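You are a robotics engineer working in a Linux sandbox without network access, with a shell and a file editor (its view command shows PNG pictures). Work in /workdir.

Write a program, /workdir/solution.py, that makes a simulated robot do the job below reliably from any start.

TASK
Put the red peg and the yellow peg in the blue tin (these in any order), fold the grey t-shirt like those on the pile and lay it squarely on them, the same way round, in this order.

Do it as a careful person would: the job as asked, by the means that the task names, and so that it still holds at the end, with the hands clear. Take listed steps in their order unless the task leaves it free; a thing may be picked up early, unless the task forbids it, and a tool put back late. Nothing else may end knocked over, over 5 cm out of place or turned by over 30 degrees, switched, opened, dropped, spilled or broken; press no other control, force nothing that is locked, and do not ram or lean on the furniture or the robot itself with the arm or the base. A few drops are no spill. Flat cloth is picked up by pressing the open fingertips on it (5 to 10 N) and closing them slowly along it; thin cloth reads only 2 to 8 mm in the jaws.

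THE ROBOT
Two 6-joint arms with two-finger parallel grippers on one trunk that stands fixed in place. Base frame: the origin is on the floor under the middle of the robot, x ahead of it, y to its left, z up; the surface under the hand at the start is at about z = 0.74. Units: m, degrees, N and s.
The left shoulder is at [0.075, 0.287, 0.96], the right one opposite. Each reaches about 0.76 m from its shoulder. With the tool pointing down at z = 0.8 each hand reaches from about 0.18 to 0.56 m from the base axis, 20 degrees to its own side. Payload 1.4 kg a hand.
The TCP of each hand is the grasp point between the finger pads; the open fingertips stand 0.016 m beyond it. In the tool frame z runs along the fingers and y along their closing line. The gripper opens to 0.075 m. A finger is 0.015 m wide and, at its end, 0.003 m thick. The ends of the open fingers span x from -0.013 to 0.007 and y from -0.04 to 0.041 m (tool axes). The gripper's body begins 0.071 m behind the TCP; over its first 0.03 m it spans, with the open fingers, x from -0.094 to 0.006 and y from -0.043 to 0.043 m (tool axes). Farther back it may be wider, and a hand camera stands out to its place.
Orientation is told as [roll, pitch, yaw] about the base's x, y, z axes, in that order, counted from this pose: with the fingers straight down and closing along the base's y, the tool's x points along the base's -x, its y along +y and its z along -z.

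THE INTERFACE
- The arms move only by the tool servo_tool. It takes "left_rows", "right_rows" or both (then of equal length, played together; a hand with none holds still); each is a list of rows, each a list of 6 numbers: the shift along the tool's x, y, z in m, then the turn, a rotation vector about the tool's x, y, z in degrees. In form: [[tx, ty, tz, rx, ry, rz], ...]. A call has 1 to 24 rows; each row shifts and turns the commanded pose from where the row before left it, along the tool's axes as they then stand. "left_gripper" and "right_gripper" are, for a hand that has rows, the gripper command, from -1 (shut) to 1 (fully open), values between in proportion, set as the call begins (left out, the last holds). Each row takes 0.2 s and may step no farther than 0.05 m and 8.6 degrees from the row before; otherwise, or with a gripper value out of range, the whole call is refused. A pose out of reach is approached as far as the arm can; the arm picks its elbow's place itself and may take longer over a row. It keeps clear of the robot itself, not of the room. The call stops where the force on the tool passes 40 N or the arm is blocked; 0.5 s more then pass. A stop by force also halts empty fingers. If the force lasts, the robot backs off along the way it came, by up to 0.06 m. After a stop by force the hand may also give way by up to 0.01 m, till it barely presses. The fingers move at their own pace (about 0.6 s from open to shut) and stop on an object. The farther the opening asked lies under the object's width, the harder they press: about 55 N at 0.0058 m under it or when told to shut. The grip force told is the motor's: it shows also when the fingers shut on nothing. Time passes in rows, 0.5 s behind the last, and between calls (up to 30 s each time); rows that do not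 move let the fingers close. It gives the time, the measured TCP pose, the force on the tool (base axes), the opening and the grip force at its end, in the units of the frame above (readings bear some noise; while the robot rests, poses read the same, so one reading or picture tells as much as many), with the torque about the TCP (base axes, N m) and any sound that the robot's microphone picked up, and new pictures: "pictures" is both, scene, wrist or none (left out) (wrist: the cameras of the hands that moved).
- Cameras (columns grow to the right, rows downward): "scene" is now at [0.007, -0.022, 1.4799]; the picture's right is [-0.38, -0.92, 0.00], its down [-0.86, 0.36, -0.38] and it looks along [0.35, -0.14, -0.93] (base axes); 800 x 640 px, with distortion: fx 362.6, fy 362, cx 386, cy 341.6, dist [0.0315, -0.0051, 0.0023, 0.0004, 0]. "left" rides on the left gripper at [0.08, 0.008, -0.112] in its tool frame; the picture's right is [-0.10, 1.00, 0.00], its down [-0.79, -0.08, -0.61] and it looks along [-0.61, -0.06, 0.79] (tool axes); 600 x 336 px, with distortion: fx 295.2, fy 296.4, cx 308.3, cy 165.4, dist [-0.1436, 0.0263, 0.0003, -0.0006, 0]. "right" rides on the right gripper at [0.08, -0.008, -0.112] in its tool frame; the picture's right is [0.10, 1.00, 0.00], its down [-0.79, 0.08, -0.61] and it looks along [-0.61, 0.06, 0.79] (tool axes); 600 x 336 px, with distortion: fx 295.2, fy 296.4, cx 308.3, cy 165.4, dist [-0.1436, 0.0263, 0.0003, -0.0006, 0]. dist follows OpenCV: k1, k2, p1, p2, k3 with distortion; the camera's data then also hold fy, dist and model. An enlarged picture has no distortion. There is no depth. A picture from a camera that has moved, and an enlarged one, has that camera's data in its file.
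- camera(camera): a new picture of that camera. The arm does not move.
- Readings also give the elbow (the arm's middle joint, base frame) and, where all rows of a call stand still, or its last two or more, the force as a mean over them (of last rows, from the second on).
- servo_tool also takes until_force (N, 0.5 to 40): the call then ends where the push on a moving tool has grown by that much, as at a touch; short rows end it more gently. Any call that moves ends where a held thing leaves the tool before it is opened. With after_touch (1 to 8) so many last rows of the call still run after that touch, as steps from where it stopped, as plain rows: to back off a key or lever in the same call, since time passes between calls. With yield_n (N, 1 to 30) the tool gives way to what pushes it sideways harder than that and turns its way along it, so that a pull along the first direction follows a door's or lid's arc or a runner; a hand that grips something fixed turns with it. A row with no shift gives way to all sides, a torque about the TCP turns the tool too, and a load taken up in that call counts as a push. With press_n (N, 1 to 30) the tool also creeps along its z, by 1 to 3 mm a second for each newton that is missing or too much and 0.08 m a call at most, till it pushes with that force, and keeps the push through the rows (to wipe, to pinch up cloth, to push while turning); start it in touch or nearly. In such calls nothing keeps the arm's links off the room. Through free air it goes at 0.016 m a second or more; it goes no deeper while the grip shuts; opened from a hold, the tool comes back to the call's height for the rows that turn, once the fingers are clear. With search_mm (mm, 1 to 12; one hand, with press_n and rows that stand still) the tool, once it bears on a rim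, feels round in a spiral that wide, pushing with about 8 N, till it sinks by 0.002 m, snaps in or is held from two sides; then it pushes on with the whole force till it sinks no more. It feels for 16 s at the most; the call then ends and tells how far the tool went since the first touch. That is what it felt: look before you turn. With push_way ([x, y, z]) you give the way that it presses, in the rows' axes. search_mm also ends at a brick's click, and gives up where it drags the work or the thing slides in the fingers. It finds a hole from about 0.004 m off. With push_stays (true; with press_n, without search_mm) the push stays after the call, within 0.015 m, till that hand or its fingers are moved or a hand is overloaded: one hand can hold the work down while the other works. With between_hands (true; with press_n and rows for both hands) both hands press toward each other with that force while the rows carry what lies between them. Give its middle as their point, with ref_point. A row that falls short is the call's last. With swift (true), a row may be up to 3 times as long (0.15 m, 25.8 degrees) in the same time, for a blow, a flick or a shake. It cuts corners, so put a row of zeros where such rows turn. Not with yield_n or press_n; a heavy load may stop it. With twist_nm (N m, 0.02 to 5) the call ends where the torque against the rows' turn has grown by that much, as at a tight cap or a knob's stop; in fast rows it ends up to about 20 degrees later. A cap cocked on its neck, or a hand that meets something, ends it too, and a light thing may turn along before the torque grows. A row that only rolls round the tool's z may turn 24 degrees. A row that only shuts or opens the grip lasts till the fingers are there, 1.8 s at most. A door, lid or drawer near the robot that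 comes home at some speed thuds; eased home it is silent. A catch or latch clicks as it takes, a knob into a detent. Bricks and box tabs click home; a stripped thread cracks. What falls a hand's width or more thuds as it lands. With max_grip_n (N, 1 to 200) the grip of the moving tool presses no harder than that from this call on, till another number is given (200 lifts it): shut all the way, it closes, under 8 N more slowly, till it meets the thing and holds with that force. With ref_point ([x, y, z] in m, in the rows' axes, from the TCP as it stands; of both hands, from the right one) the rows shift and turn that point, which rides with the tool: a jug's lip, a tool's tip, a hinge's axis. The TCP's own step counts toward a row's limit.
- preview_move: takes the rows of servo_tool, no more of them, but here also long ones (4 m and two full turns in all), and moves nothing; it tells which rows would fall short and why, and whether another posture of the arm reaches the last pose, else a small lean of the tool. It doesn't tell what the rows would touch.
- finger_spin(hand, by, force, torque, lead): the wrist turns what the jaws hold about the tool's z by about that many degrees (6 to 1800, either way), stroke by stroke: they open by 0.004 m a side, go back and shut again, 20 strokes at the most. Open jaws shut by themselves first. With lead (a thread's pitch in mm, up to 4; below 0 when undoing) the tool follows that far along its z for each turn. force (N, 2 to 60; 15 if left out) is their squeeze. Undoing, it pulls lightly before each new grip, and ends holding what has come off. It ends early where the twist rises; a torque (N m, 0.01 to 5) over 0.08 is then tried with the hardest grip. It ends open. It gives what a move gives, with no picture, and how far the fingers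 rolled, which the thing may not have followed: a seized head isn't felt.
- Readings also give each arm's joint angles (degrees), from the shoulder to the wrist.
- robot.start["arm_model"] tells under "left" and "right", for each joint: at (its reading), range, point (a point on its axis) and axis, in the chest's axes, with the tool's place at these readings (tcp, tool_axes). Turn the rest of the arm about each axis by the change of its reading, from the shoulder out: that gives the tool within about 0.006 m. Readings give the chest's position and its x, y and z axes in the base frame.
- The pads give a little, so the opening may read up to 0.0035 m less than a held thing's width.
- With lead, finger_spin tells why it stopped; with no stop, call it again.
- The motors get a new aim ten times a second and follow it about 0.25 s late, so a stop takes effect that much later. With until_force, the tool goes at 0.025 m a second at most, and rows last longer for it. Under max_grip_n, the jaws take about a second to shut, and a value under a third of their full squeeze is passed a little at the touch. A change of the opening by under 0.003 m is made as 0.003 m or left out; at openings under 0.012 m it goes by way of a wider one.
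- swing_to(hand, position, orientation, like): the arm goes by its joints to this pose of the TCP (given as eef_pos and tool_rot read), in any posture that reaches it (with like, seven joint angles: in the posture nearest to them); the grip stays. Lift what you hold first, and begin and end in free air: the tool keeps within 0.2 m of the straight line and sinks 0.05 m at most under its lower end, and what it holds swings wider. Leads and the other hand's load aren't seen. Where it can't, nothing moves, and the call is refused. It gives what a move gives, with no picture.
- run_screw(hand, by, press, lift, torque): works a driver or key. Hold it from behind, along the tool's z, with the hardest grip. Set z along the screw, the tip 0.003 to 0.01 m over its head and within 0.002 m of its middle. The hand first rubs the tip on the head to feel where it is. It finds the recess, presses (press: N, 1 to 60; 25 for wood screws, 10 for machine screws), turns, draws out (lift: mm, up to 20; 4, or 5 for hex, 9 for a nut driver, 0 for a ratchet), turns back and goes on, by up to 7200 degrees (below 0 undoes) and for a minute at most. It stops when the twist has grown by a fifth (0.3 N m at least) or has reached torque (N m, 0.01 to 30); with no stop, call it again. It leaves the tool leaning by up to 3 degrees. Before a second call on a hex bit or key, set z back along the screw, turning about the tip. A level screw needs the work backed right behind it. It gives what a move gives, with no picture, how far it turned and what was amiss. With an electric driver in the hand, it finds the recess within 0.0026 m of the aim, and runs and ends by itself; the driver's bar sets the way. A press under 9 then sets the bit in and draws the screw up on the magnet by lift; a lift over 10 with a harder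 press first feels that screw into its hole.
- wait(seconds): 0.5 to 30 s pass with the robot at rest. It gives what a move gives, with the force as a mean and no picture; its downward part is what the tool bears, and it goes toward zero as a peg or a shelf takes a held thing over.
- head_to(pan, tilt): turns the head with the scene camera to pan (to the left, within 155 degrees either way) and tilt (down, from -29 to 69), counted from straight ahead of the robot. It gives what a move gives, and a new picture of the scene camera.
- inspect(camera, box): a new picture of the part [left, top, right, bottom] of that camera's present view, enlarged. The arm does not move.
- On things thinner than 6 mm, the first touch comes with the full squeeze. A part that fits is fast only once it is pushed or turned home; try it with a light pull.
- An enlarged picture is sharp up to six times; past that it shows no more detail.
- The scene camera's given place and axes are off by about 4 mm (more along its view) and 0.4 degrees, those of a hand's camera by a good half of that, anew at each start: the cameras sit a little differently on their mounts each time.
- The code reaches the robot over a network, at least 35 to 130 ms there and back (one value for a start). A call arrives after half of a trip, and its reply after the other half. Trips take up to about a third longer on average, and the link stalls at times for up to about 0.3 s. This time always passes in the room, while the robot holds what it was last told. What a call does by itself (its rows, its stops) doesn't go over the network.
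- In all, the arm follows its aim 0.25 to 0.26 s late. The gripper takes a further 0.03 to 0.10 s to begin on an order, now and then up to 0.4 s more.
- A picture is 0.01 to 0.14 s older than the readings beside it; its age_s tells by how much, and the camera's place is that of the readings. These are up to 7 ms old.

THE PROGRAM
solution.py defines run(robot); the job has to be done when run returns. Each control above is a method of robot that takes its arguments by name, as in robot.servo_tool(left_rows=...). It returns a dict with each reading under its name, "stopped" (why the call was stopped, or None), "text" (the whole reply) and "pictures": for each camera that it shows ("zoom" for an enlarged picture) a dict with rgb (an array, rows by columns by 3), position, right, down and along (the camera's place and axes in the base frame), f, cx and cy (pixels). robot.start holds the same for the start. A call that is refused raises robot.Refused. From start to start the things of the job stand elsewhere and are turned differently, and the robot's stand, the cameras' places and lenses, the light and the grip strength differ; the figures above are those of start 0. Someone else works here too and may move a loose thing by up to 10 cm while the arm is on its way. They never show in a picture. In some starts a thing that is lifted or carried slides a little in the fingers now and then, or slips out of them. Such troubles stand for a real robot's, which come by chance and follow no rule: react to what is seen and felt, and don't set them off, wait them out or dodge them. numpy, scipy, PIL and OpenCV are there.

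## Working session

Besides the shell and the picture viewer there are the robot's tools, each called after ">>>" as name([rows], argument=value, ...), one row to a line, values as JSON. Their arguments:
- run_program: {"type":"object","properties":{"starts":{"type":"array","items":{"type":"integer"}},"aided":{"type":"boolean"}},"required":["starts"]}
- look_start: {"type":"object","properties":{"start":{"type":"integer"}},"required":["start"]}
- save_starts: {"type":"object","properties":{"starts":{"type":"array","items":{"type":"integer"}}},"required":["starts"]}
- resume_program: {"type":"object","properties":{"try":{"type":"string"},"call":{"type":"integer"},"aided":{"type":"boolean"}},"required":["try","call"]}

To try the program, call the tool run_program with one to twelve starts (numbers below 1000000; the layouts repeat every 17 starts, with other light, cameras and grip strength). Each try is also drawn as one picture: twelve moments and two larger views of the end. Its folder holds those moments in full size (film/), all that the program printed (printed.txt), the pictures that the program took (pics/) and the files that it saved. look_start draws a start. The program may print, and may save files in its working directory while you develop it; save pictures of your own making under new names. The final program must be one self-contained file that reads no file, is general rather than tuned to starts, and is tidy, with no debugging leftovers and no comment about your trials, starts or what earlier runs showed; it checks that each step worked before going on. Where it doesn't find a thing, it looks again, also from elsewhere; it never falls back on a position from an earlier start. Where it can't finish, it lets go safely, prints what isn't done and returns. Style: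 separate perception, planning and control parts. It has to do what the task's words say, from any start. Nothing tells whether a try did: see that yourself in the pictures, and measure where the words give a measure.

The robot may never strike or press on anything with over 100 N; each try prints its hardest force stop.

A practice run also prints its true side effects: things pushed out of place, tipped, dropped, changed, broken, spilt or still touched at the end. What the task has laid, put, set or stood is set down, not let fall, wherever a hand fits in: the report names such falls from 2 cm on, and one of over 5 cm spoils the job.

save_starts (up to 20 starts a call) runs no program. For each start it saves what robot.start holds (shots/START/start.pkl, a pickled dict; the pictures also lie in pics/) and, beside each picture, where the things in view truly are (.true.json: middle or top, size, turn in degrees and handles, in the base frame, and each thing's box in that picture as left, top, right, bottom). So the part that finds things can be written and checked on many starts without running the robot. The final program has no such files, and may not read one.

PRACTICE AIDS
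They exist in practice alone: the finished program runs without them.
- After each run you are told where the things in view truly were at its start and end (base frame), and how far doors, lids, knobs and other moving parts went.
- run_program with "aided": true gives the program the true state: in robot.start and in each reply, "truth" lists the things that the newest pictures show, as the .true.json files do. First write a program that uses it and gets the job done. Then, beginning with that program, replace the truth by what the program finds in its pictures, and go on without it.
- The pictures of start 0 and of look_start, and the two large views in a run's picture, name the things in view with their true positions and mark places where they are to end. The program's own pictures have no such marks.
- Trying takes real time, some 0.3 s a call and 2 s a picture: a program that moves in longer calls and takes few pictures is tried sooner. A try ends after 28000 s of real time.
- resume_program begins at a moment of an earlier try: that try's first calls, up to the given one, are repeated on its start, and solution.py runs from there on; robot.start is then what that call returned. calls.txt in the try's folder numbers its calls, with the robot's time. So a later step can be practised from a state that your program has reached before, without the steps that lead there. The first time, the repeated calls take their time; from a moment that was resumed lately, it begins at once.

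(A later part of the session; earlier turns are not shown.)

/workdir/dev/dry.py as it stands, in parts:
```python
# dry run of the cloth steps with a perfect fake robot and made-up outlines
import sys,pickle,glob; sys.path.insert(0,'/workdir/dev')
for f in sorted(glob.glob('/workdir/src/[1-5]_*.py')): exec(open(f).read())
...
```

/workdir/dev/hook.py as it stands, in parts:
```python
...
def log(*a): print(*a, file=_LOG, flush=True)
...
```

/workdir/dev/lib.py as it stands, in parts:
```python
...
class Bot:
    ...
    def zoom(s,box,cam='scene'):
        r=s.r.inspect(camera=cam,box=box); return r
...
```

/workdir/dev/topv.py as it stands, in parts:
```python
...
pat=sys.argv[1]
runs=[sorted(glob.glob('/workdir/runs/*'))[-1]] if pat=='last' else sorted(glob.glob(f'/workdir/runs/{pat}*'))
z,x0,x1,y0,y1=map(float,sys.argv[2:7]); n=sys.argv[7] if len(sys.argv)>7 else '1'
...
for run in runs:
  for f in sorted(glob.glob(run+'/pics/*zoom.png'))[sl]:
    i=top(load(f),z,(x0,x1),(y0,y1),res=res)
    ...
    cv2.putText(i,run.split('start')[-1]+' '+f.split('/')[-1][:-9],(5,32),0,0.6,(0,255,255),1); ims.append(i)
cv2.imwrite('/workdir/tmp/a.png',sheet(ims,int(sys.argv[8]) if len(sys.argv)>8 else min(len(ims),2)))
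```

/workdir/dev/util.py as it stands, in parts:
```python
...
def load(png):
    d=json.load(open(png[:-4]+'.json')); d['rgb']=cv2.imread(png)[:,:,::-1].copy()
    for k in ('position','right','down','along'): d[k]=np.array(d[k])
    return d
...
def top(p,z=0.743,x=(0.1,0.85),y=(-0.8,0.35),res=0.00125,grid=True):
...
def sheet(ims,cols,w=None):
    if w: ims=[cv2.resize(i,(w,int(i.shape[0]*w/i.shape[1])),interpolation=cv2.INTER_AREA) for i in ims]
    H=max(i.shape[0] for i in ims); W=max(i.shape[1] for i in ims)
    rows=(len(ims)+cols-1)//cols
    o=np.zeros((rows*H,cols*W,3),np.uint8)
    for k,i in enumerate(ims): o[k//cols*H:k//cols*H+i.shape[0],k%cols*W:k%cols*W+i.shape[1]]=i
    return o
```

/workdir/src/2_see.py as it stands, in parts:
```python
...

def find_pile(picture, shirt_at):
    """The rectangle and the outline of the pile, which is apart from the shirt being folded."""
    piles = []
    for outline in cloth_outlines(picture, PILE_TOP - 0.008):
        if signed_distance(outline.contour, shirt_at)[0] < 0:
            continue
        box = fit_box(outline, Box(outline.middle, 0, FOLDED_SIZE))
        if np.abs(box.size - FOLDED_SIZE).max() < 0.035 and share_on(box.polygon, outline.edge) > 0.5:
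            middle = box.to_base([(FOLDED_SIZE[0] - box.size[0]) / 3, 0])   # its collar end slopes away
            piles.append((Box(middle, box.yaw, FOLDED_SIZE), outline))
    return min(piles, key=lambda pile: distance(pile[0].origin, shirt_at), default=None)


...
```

>>> run_program(starts=[0,1,3,7,8,9,2,4,5], aided=true)

```text
start 0: the program ran to its end; ended at 251 s after 144 calls; force stops 0; side effects: none; picture: runs/033_start0/film.png
truly, at the start (base frame, m): red peg middle [0.343, 0.074, 0.748], turned -112.0 degrees; peg tin top [0.628, 0.171, 0.744], turned -102.0 degrees; yellow peg middle [0.43, 0.079, 0.748], turned -90.0 degrees; grey t-shirt middle [0.444, -0.18, 0.742], its own corners (two of the hem, then the upper outer ends) [[0.184, -0.362, 0.742], [0.184, 0.002, 0.743], [0.571, 0.095, 0.743], [0.571, -0.455, 0.743]], the middle of its top edge [0.668, -0.18, 0.742], 100% lying open; hessian middle [0.332, 0.334, 0.759], its own corners [[0.314, 0.443, 0.743], [0.346, 0.346, 0.743], [0.417, 0.236, 0.743], [0.229, 0.319, 0.743]], 35% lying open; folded grey t-shirt middle [0.317, -0.538, 0.771], turned -91.0 degrees
truly, at the end (base frame, m): red peg middle [0.631, 0.193, 0.752], turned -14.0 degrees; peg tin top [0.631, 0.17, 0.744], turned -101.0 degrees; yellow peg middle [0.63, 0.163, 0.752], turned -7.0 degrees; grey t-shirt middle [0.439, -0.048, 0.747], its own corners (two of the hem, then the upper outer ends) [[0.21, -0.099, 0.761], [0.188, -0.01, 0.759], [0.555, -0.07, 0.759], [0.557, -0.023, 0.764]], the middle of its top edge [0.658, -0.051, 0.742], 51% lying open; hessian middle [0.332, 0.334, 0.759], its own corners [[0.314, 0.443, 0.743], [0.346, 0.346, 0.743], [0.417, 0.236, 0.743],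 [0.229, 0.319, 0.743]], 35% lying open; folded grey t-shirt middle [0.317, -0.538, 0.771], turned -91.0 degrees; folded grey t-shirt middle [0.326, -0.547, 0.75], turned -93.0 degrees; short fence middle [0.53, 0.37, 0.758], turned -90.0 degrees; long fence middle [0.495, 0.635, 0.759], turned -90.0 degrees; short fence middle [0.58, 0.37, 0.758], turned -90.0 degrees; long fence middle [0.545, 0.635, 0.758], turned -90.0 degrees
SETBACK fold its shoulders over the right hand got no hold of the shirt

start 1: the program ran to its end; ended at 348 s after 181 calls; force stops 0; side effects: none; picture: runs/033_start1/film.png
truly, at the start (base frame, m): red peg middle [0.329, 0.105, 0.748], turned 145.0 degrees; peg tin top [0.618, 0.217, 0.744], turned -102.0 degrees; yellow peg middle [0.476, 0.113, 0.748], turned -65.0 degrees; grey t-shirt middle [0.494, -0.13, 0.742], its own corners (two of the hem, then the upper outer ends) [[0.234, -0.312, 0.742], [0.234, 0.052, 0.743], [0.621, 0.145, 0.743], [0.621, -0.405, 0.743]], the middle of its top edge [0.718, -0.13, 0.742], 100% lying open; hessian middle [0.382, 0.384, 0.759], its own corners [[0.364, 0.493, 0.743], [0.396, 0.396, 0.743], [0.467, 0.286, 0.743], [0.279, 0.369, 0.743]], 35% lying open; long fence middle [0.545, 0.685, 0.759], turned -90.0 degrees; short fence middle [0.58, 0.42, 0.758], turned -90.0 degrees; long fence middle [0.595, 0.685, 0.758], turned -90.0 degrees; short fence middle [0.63, 0.42, 0.758], turned -90.0 degrees
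truly, at the end (base frame, m): red peg middle [0.617, 0.232, 0.752], turned 165.0 degrees; peg tin top [0.619, 0.222, 0.744], turned -103.0 degrees; yellow peg middle [0.611, 0.202, 0.752], turned -15.0 degrees; grey t-shirt middle [0.362, -0.504, 0.792], its own corners (two of the hem, then the upper outer ends) [[0.427, -0.429, 0.79], [0.466, -0.525, 0.79], [0.388, -0.476, 0.794], [0.378, -0.49, 0.787]], the middle of its top edge [0.49, -0.475, 0.783], 31% lying open; hessian middle [0.382, 0.384, 0.759], its own corners [[0.364, 0.493, 0.743], [0.396, 0.396, 0.743], [0.467, 0.286, 0.743], [0.279, 0.369, 0.743]], 35% lying open; folded grey t-shirt middle [0.388, -0.509, 0.771], turned -79.0 degrees; folded grey t-shirt middle [0.403, -0.505, 0.75], turned -83.0 degrees; short fence middle [0.58, 0.42, 0.758], turned -90.0 degrees

start 3: the program ran to its end; ended at 347 s after 190 calls; force stops 0; side effects: none; picture: runs/033_start3/film.png
truly, at the start (base frame, m): red peg middle [0.313, 0.151, 0.748], turned -85.0 degrees; peg tin top [0.655, 0.287, 0.744], turned -95.0 degrees; yellow peg middle [0.406, 0.149, 0.748], turned -92.0 degrees; grey t-shirt middle [0.444, -0.08, 0.742], its own corners (two of the hem, then the upper outer ends) [[0.184, -0.262, 0.742], [0.184, 0.102, 0.743], [0.571, 0.195, 0.743], [0.571, -0.355, 0.743]], the middle of its top edge [0.668, -0.08, 0.742], 100% lying open; hessian middle [0.332, 0.434, 0.759], its own corners [[0.314, 0.543, 0.743], [0.346, 0.446, 0.743], [0.417, 0.336, 0.743], [0.229, 0.419, 0.743]], 35% lying open; short fence middle [0.53, 0.47, 0.758], turned -90.0 degrees; blue tin middle [0.655, 0.287, 0.757], turned -95.0 degrees; short fence middle [0.58, 0.47, 0.758], turned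 -90.0 degrees
truly, at the end (base frame, m): red peg middle [0.658, 0.305, 0.752], turned 0.0 degrees; peg tin top [0.659, 0.287, 0.744], turned -92.0 degrees; yellow peg middle [0.668, 0.278, 0.752], turned -10.0 degrees; grey t-shirt middle [0.327, -0.469, 0.794], its own corners (two of the hem, then the upper outer ends) [[0.42, -0.444, 0.79], [0.428, -0.482, 0.797], [0.349, -0.555, 0.791], [0.364, -0.434, 0.79]], the middle of its top edge [0.442, -0.492, 0.793], 26% lying open; hessian middle [0.332, 0.434, 0.759], its own corners [[0.314, 0.543, 0.743], [0.346, 0.446, 0.743], [0.417, 0.336, 0.743], [0.229, 0.419, 0.743]], 35% lying open; folded grey t-shirt middle [0.327, -0.466, 0.771], turned -87.0 degrees; folded grey t-shirt middle [0.348, -0.462, 0.75], turned -91.0 degrees; short fence middle [0.53, 0.47, 0.758], turned -90.0 degrees; short fence middle [0.58, 0.47, 0.758], turned -90.0 degrees

start 7: the program ran to its end; ended at 353 s after 186 calls; force stops 0; side effects: none; picture: runs/033_start7/film.png
truly, at the start (base frame, m): red peg middle [0.335, 0.014, 0.748], turned -121.0 degrees; peg tin top [0.688, 0.079, 0.744], turned -115.0 degrees; yellow peg middle [0.402, 0.022, 0.748], turned -86.0 degrees; grey t-shirt middle [0.444, -0.23, 0.742], its own corners (two of the hem, then the upper outer ends) [[0.184, -0.412, 0.742], [0.184, -0.048, 0.743], [0.571, 0.045, 0.743], [0.571, -0.505, 0.743]], the middle of its top edge [0.668, -0.23, 0.742], 100% lying open; long fence middle [0.495, 0.585, 0.759], turned -90.0 degrees; hessian middle [0.332, 0.284, 0.759], its own corners [[0.314, 0.393, 0.743], [0.346, 0.296, 0.743], [0.417, 0.186, 0.743], [0.229, 0.269, 0.743]], 35% lying open; long fence middle [0.545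, 0.585, 0.758], turned -90.0 degrees; short fence middle [0.53, 0.32, 0.758], turned -90.0 degrees; short fence middle [0.58, 0.32, 0.758], turned -90.0 degrees; casting frame leaflet middle [0.734, 0.505, 0.873], turned -90.0 degrees; folded grey t-shirt middle [0.359, -0.607, 0.771], turned -99.0 degrees; folded grey t-shirt middle [0.367, -0.623, 0.75], turned -101.0 degrees
truly, at the end (base frame, m): red peg middle [0.683, 0.1, 0.752], turned -27.0 degrees; peg tin top [0.679, 0.084, 0.744], turned -113.0 degrees; yellow peg middle [0.676, 0.068, 0.752], turned -19.0 degrees; grey t-shirt middle [0.343, -0.586, 0.794], its own corners (two of the hem, then the upper outer ends) [[0.44, -0.61, 0.8], [0.451, -0.579, 0.792], [0.368, -0.57, 0.798], [0.342, -0.5, 0.789]], the middle of its top edge [0.454, -0.592, 0.799], 26% lying open; hessian middle [0.332, 0.284, 0.759], its own corners [[0.314, 0.393, 0.743], [0.346, 0.296, 0.743], [0.417, 0.186, 0.743], [0.229, 0.269, 0.743]], 35% lying open; folded grey t-shirt middle [0.359, -0.607, 0.771], turned -99.0 degrees; folded grey t-shirt middle [0.367, -0.623, 0.75], turned -101.0 degrees; long fence middle [0.495, 0.585, 0.759], turned -90.0 degrees; short fence middle [0.53, 0.32, 0.758], turned -90.0 degrees; long fence middle [0.545, 0.585, 0.758], turned -90.0 degrees; short fence middle [0.58, 0.32, 0.758], turned -90.0 degrees

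start 8: the program ran to its end; ended at 226 s after 135 calls; force stops 0; side effects: red peg was let fall 4 cm into its place; picture: runs/033_start8/film.png
truly, at the start (base frame, m): red peg middle [0.429, 0.123, 0.748], turned -99.0 degrees; peg tin top [0.797, 0.155, 0.744], turned -57.0 degrees; yellow peg middle [0.501, 0.135, 0.748], turned -89.0 degrees; grey t-shirt middle [0.544, -0.13, 0.742], its own corners (two of the hem, then the upper outer ends) [[0.284, -0.312, 0.742], [0.284, 0.052, 0.743], [0.671, 0.145, 0.743], [0.671, -0.405, 0.743]], the middle of its top edge [0.768, -0.13, 0.742], 100% lying open; hessian middle [0.432, 0.384, 0.759], its own corners [[0.414, 0.493, 0.743], [0.446, 0.396, 0.743], [0.517, 0.286, 0.743], [0.329, 0.369, 0.743]], 35% lying open
truly, at the end (base frame, m): red peg middle [0.794, 0.156, 0.752], turned -5.0 degrees; peg tin top [0.794, 0.154, 0.744], turned -56.0 degrees; yellow peg middle [0.775, 0.132, 0.752], turned -36.0 degrees; grey t-shirt middle [0.515, -0.028, 0.75], its own corners (two of the hem, then the upper outer ends) [[0.277, -0.1, 0.756], [0.282, 0.05, 0.751], [0.603, -0.063, 0.766], [0.592, -0.025, 0.772]], the middle of its top edge [0.686, -0.005, 0.745], 54% lying open; hessian middle [0.432, 0.384, 0.759], its own corners [[0.414, 0.493, 0.743], [0.446, 0.396, 0.743], [0.517, 0.286, 0.743], [0.329, 0.369, 0.743]], 35% lying open; folded grey t-shirt middle [0.411, -0.484, 0.771], turned -96.0 degrees; folded grey t-shirt middle [0.419, -0.498, 0.75], turned -98.0 degrees
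SETBACK fold its shoulders over the right hand did not get where it was sent

start 9: the program ran to its end; ended at 330 s after 185 calls; force stops 0; side effects: none; picture: runs/033_start9/film.png
truly, at the start (base frame, m): red peg middle [0.312, 0.053, 0.748], turned -75.0 degrees; peg tin top [0.662, 0.122, 0.744], turned -90.0 degrees; yellow peg middle [0.45, 0.089, 0.748], turned -84.0 degrees; grey t-shirt middle [0.444, -0.18, 0.742], its own corners (two of the hem, then the upper outer ends) [[0.184, -0.362, 0.742], [0.184, 0.002, 0.743], [0.571, 0.095, 0.743], [0.571, -0.455, 0.743]], the middle of its top edge [0.668, -0.18, 0.742], 100% lying open; hessian middle [0.332, 0.334, 0.759], its own corners [[0.314, 0.443, 0.743], [0.346, 0.346, 0.743], [0.417, 0.236, 0.743], [0.229, 0.319, 0.743]], 35% lying open; long fence middle [0.495, 0.635, 0.759], turned -90.0 degrees; short fence middle [0.53, 0.37, 0.758], turned -90.0 degrees; long fence middle [0.545, 0.635, 0.758], turned -90.0 degrees; short fence middle [0.58, 0.37, 0.758], turned -90.0 degrees; casting frame leaflet middle [0.734, 0.555, 0.873], turned -90.0 degrees; folded grey t-shirt middle [0.304, -0.494, 0.771], turned -85.0 degrees; folded grey t-shirt middle [0.317, -0.498, 0.75], turned -88.0 degrees
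truly, at the end (base frame, m): red peg middle [0.663, 0.141, 0.752], turned -1.0 degrees; peg tin top [0.662, 0.122, 0.744], turned -90.0 degrees; yellow peg middle [0.673, 0.114, 0.752], turned -4.0 degrees; grey t-shirt middle [0.274, -0.518, 0.792], its own corners (two of the hem, then the upper outer ends) [[0.367, -0.446, 0.791], [0.385, -0.522, 0.796], [0.293, -0.494, 0.797], [0.246, -0.417, 0.796]], the middle of its top edge [0.393, -0.514, 0.797], 26% lying open; hessian middle [0.332, 0.334, 0.759], its own corners [[0.314, 0.443, 0.743], [0.346, 0.346, 0.743], [0.417, 0.236, 0.743], [0.229, 0.319, 0.743]], 35% lying open; folded grey t-shirt middle [0.304, -0.494, 0.771], turned -85.0 degrees; folded grey t-shirt middle [0.317, -0.498, 0.75], turned -88.0 degrees; short fence middle [0.53, 0.37, 0.758], turned -90.0 degrees; long fence middle [0.495, 0.635, 0.759], turned -90.0 degrees; short fence middle [0.58, 0.37, 0.758], turned -90.0 degrees; long fence middle [0.545, 0.635, 0.758], turned -90.0 degrees

start 2: the program ran to its end; ended at 115 s after 72 calls; force stops 0; side effects: none; picture: runs/033_start2/film.png
truly, at the start (base frame, m): red peg middle [0.373, 0.106, 0.748], turned -114.0 degrees; peg tin top [0.744, 0.129, 0.744], turned -102.0 degrees; yellow peg middle [0.466, 0.129, 0.748], turned -73.0 degrees; grey t-shirt middle [0.494, -0.13, 0.742], its own corners (two of the hem, then the upper outer ends) [[0.234, -0.312, 0.742], [0.234, 0.052, 0.743], [0.621, 0.145, 0.743], [0.621, -0.405, 0.743]], the middle of its top edge [0.718, -0.13, 0.742], 100% lying open; hessian middle [0.382, 0.384, 0.759], its own corners [[0.364, 0.493, 0.743], [0.396, 0.396, 0.743], [0.467, 0.286, 0.743], [0.279, 0.369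, 0.743]], 35% lying open; folded grey t-shirt middle [0.404, -0.501, 0.771], turned -93.0 degrees
truly, at the end (base frame, m): red peg middle [0.759, 0.149, 0.752], turned -17.0 degrees; peg tin top [0.744, 0.129, 0.744], turned -102.0 degrees; yellow peg middle [0.741, 0.118, 0.752], turned -13.0 degrees; grey t-shirt middle [0.496, -0.084, 0.745], its own corners (two of the hem, then the upper outer ends) [[0.258, -0.261, 0.742], [0.232, -0.002, 0.767], [0.6, -0.064, 0.776], [0.654, -0.304, 0.742]], the middle of its top edge [0.712, -0.02, 0.742], 77% lying open; hessian middle [0.382, 0.384, 0.759], its own corners [[0.364, 0.493, 0.743], [0.396, 0.396, 0.743], [0.467, 0.286, 0.743], [0.279, 0.369, 0.743]], 35% lying open; folded grey t-shirt middle [0.404, -0.501, 0.771], turned -93.0 degrees; short fence middle [0.58, 0.42, 0.758], turned -90.0 degrees; folded grey t-shirt middle [0.413, -0.512, 0.75], turned -96.0 degrees
SETBACK fold the shirt's left side in the left hand did not get where it was sent
END 'NoneType' object has no attribute 'origin'

start 4: the program ran to its end; ended at 364 s after 192 calls; force stops 0; side effects: none; picture: runs/033_start4/film.png
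truly, at the start (base frame, m): red peg middle [0.332, 0.068, 0.748], turned -30.0 degrees; peg tin top [0.622, 0.171, 0.744], turned -95.0 degrees; yellow peg middle [0.44, 0.09, 0.748], turned -89.0 degrees; grey t-shirt middle [0.444, -0.18, 0.742], its own corners (two of the hem, then the upper outer ends) [[0.184, -0.362, 0.742], [0.184, 0.002, 0.743], [0.571, 0.095, 0.743], [0.571, -0.455, 0.743]], the middle of its top edge [0.668, -0.18, 0.742], 100% lying open; hessian middle [0.332, 0.334, 0.759], its own corners [[0.314, 0.443, 0.743], [0.346, 0.346, 0.743], [0.417, 0.236, 0.743], [0.229, 0.319, 0.743]], 35% lying open; blue tin middle [0.622, 0.171, 0.757], turned -95.0 degrees; short fence middle [0.53, 0.37, 0.758], turned -90.0 degrees; short fence middle [0.58, 0.37, 0.758], turned -90.0 degrees
truly, at the end (base frame, m): red peg middle [0.626, 0.187, 0.752], turned -6.0 degrees; peg tin top [0.622, 0.171, 0.744], turned -95.0 degrees; yellow peg middle [0.623, 0.154, 0.752], turned -5.0 degrees; grey t-shirt middle [0.365, -0.584, 0.793], its own corners (two of the hem, then the upper outer ends) [[0.463, -0.539, 0.793], [0.474, -0.584, 0.799], [0.386, -0.592, 0.791], [0.386, -0.499, 0.79]], the middle of its top edge [0.485, -0.608, 0.796], 29% lying open; hessian middle [0.332, 0.334, 0.759], its own corners [[0.314, 0.443, 0.743], [0.346, 0.346, 0.743], [0.417, 0.236, 0.743], [0.229, 0.319, 0.743]], 35% lying open; short fence middle [0.53, 0.37, 0.758], turned -90.0 degrees; folded grey t-shirt middle [0.383, -0.571, 0.771], turned -89.0 degrees; folded grey t-shirt middle [0.393, -0.578, 0.75], turned -92.0 degrees; long fence middle [0.495, 0.635, 0.759], turned -90.0 degrees; short fence middle [0.58, 0.37, 0.758], turned -90.0 degrees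; long fence middle [0.545, 0.635, 0.758], turned -90.0 degrees

start 5: the program ran to its end; ended at 239 s after 129 calls; force stops 1, the hardest at 40 N; side effects: none; picture: runs/033_start5/film.png
truly, at the start (base frame, m): red peg middle [0.237, 0.036, 0.748], turned -25.0 degrees; peg tin top [0.586, 0.18, 0.744], turned -97.0 degrees; yellow peg middle [0.376, 0.063, 0.748], turned -90.0 degrees; grey t-shirt middle [0.444, -0.18, 0.742], its own corners (two of the hem, then the upper outer ends) [[0.184, -0.362, 0.742], [0.184, 0.002, 0.743], [0.571, 0.095, 0.743], [0.571, -0.455, 0.743]], the middle of its top edge [0.668, -0.18, 0.742], 100% lying open; hessian middle [0.332, 0.334, 0.759], its own corners [[0.314, 0.443, 0.743], [0.346, 0.346, 0.743], [0.417, 0.236, 0.743], [0.229, 0.319, 0.743]], 35% lying open; blue tin middle [0.586, 0.18, 0.757], turned -97.0 degrees; short fence middle [0.53, 0.37, 0.758], turned -90.0 degrees; short fence middle [0.58, 0.37, 0.758], turned -90.0 degrees; folded grey t-shirt middle [0.39, -0.578, 0.771], turned -89.0 degrees
truly, at the end (base frame, m): red peg middle [0.597, 0.199, 0.752], turned -8.0 degrees; peg tin top [0.582, 0.181, 0.744], turned -96.0 degrees; yellow peg middle [0.586, 0.167, 0.752], turned -4.0 degrees; grey t-shirt middle [0.528, -0.087, 0.753], its own corners (two of the hem, then the upper outer ends) [[0.321, -0.113, 0.765], [0.309, -0.049, 0.754], [0.586, -0.079, 0.792], [0.56, -0.062, 0.783]], the middle of its top edge [0.678, -0.029, 0.742], 42% lying open; hessian middle [0.332, 0.334, 0.759], its own corners [[0.314, 0.443, 0.743], [0.346, 0.346, 0.743], [0.417, 0.236, 0.743], [0.229, 0.319, 0.743]], 35% lying open; folded grey t-shirt middle [0.39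, -0.578, 0.771], turned -89.0 degrees; short fence middle [0.53, 0.37, 0.758], turned -90.0 degrees; folded grey t-shirt middle [0.4, -0.586, 0.75], turned -92.0 degrees; long fence middle [0.495, 0.635, 0.759], turned -90.0 degrees; short fence middle [0.58, 0.37, 0.758], turned -90.0 degrees
SETBACK fold its shoulders over a move was stopped (stopped in row 11 (left hand): the force on the tool passed its limit at 40 N (the readings are from after the stop); the commanded pose is now the measured one)
```

```bash
cd /workdir && cat > dev/stages.py <<'E'
import sys,re; sys.path.insert(0,'/workdir/dev')
from util import *
# usage: stages.py runpattern half res  step:index ...   (pictures of the shirt, centred on what was found)
pat,half,res=sys.argv[1],float(sys.argv[2]),float(sys.argv[3]); want=[w.split(':') for w in sys.argv[4:] if ':' in w]
cols=[int(w) for w in sys.argv[4:] if ':' not in w]
ims=[]
for run in sorted(glob.glob(f'/workdir/runs/{pat}'),key=lambda r:int(r.split('start')[-1].split('_')[0])):
    files=sorted(glob.glob(run+'/pics/*zoom.png')); L=open(run+'/log.txt').read().split('\n')
    shots={}; k=0; step=None; pile=None
    for n,l in enumerate(L):
        if l.startswith('=='):
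            step=l.split()[1].strip(';'); m=re.search(r'pile=Box\(\[\s*(\S+)\s+(\S+?)\s*\],(\S+?),',l); pile=m and [float(x) for x in m.groups()]
        if 'pic:zoom' in l:
            nxt=' '.join(x for x in L[n+1:n+3] if x.startswith('   >'))
            m=re.search(r'> (find_\w+): \(?(?:Box|Frame)\(\[\s*(\S+)\s+(\S+?)\s*\],([-\d.]+)',nxt)
            if step=='end' and pile: c=pile[:2]
            elif m and m[1]!='find_pile': c=[float(m[2])+(0.24 if 'shirt' in m[1] else 0.1 if 'hem' in m[1] else 0),float(m[3])]
            elif step=='end': c=[0.45,-0.06]
            else: c=None
            if c and k<len(files): shots.setdefault(step,[]).append((files[k],c,pile))
            k+=1
    for s,i in want:
        try: f,c,pile=shots[s][int(i)]
        except (KeyError,IndexError): ims.append(np.zeros((10,10,3),np.uint8)); continue
        hx,hy=half,min(half,0.2)
        z=0.79 if s=='end' and pile else 0.748
        im=top(load(f),z,(c[0]-hx,c[0]+hx),(c[1]-hy,c[1]+hy),res=res)
        im=np.uint8(np.clip(im*(235./max(np.percentile(im,99.3),1)),0,255))
        if s=='end' and pile:
            a=np.radians(pile[2]); R=np.array([[np.cos(a),np.sin(a)],[-np.sin(a),np.cos(a)]])
            P=np.array([(1,1),(1,-1),(-1,-1),(-1,1)])*[0.122,0.1075]@R
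            cv2.polylines(im,[np.int32(np.c_[(hy-P[:,1])/res,(hx-P[:,0])/res])],True,(0,0,255),1)
        cv2.putText(im,f"{run.split('start')[-1]} {s}:{i}",(25,32),0,0.6,(0,255,255),1); ims.append(im)
cv2.imwrite('/workdir/tmp/a.png',sheet(ims,cols[0] if cols else len(want)))
E
python dev/stages.py '033_start*' 0.28 0.00115 3:0 4:0 6
```

```text
(no output)
```

View /workdir/tmp/a.png

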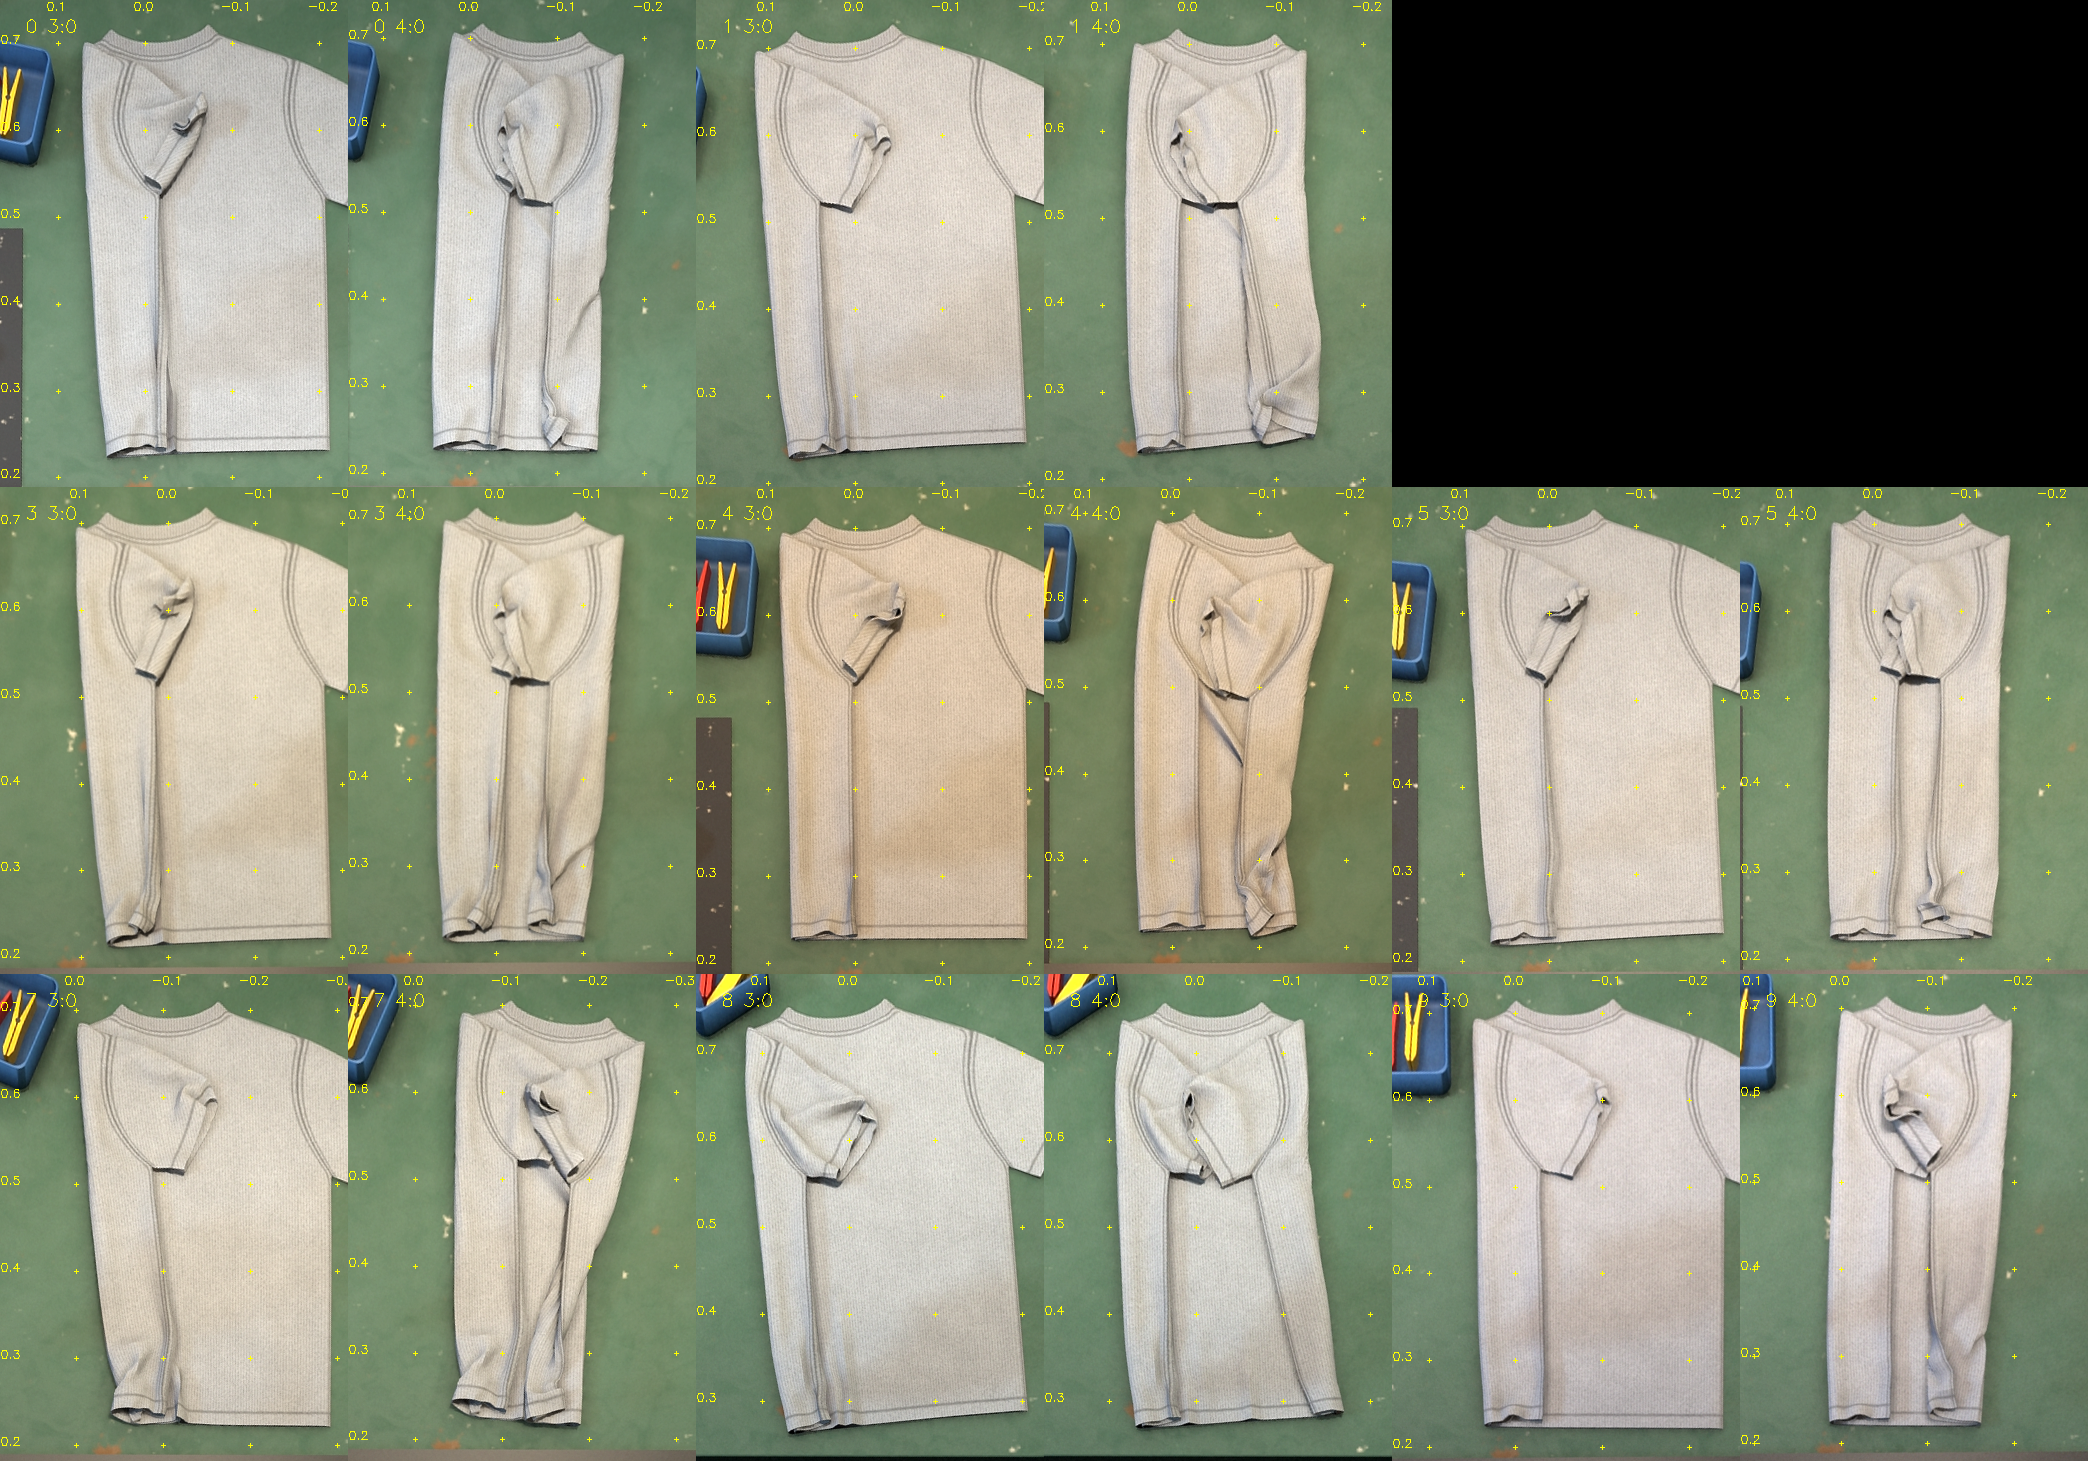

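```bash
cd /workdir && python dev/stages.py '033_start[13479]' 0.19 0.00095 5:0 5:1 5:2 7:0 end:0
```

```text
(no output)
```

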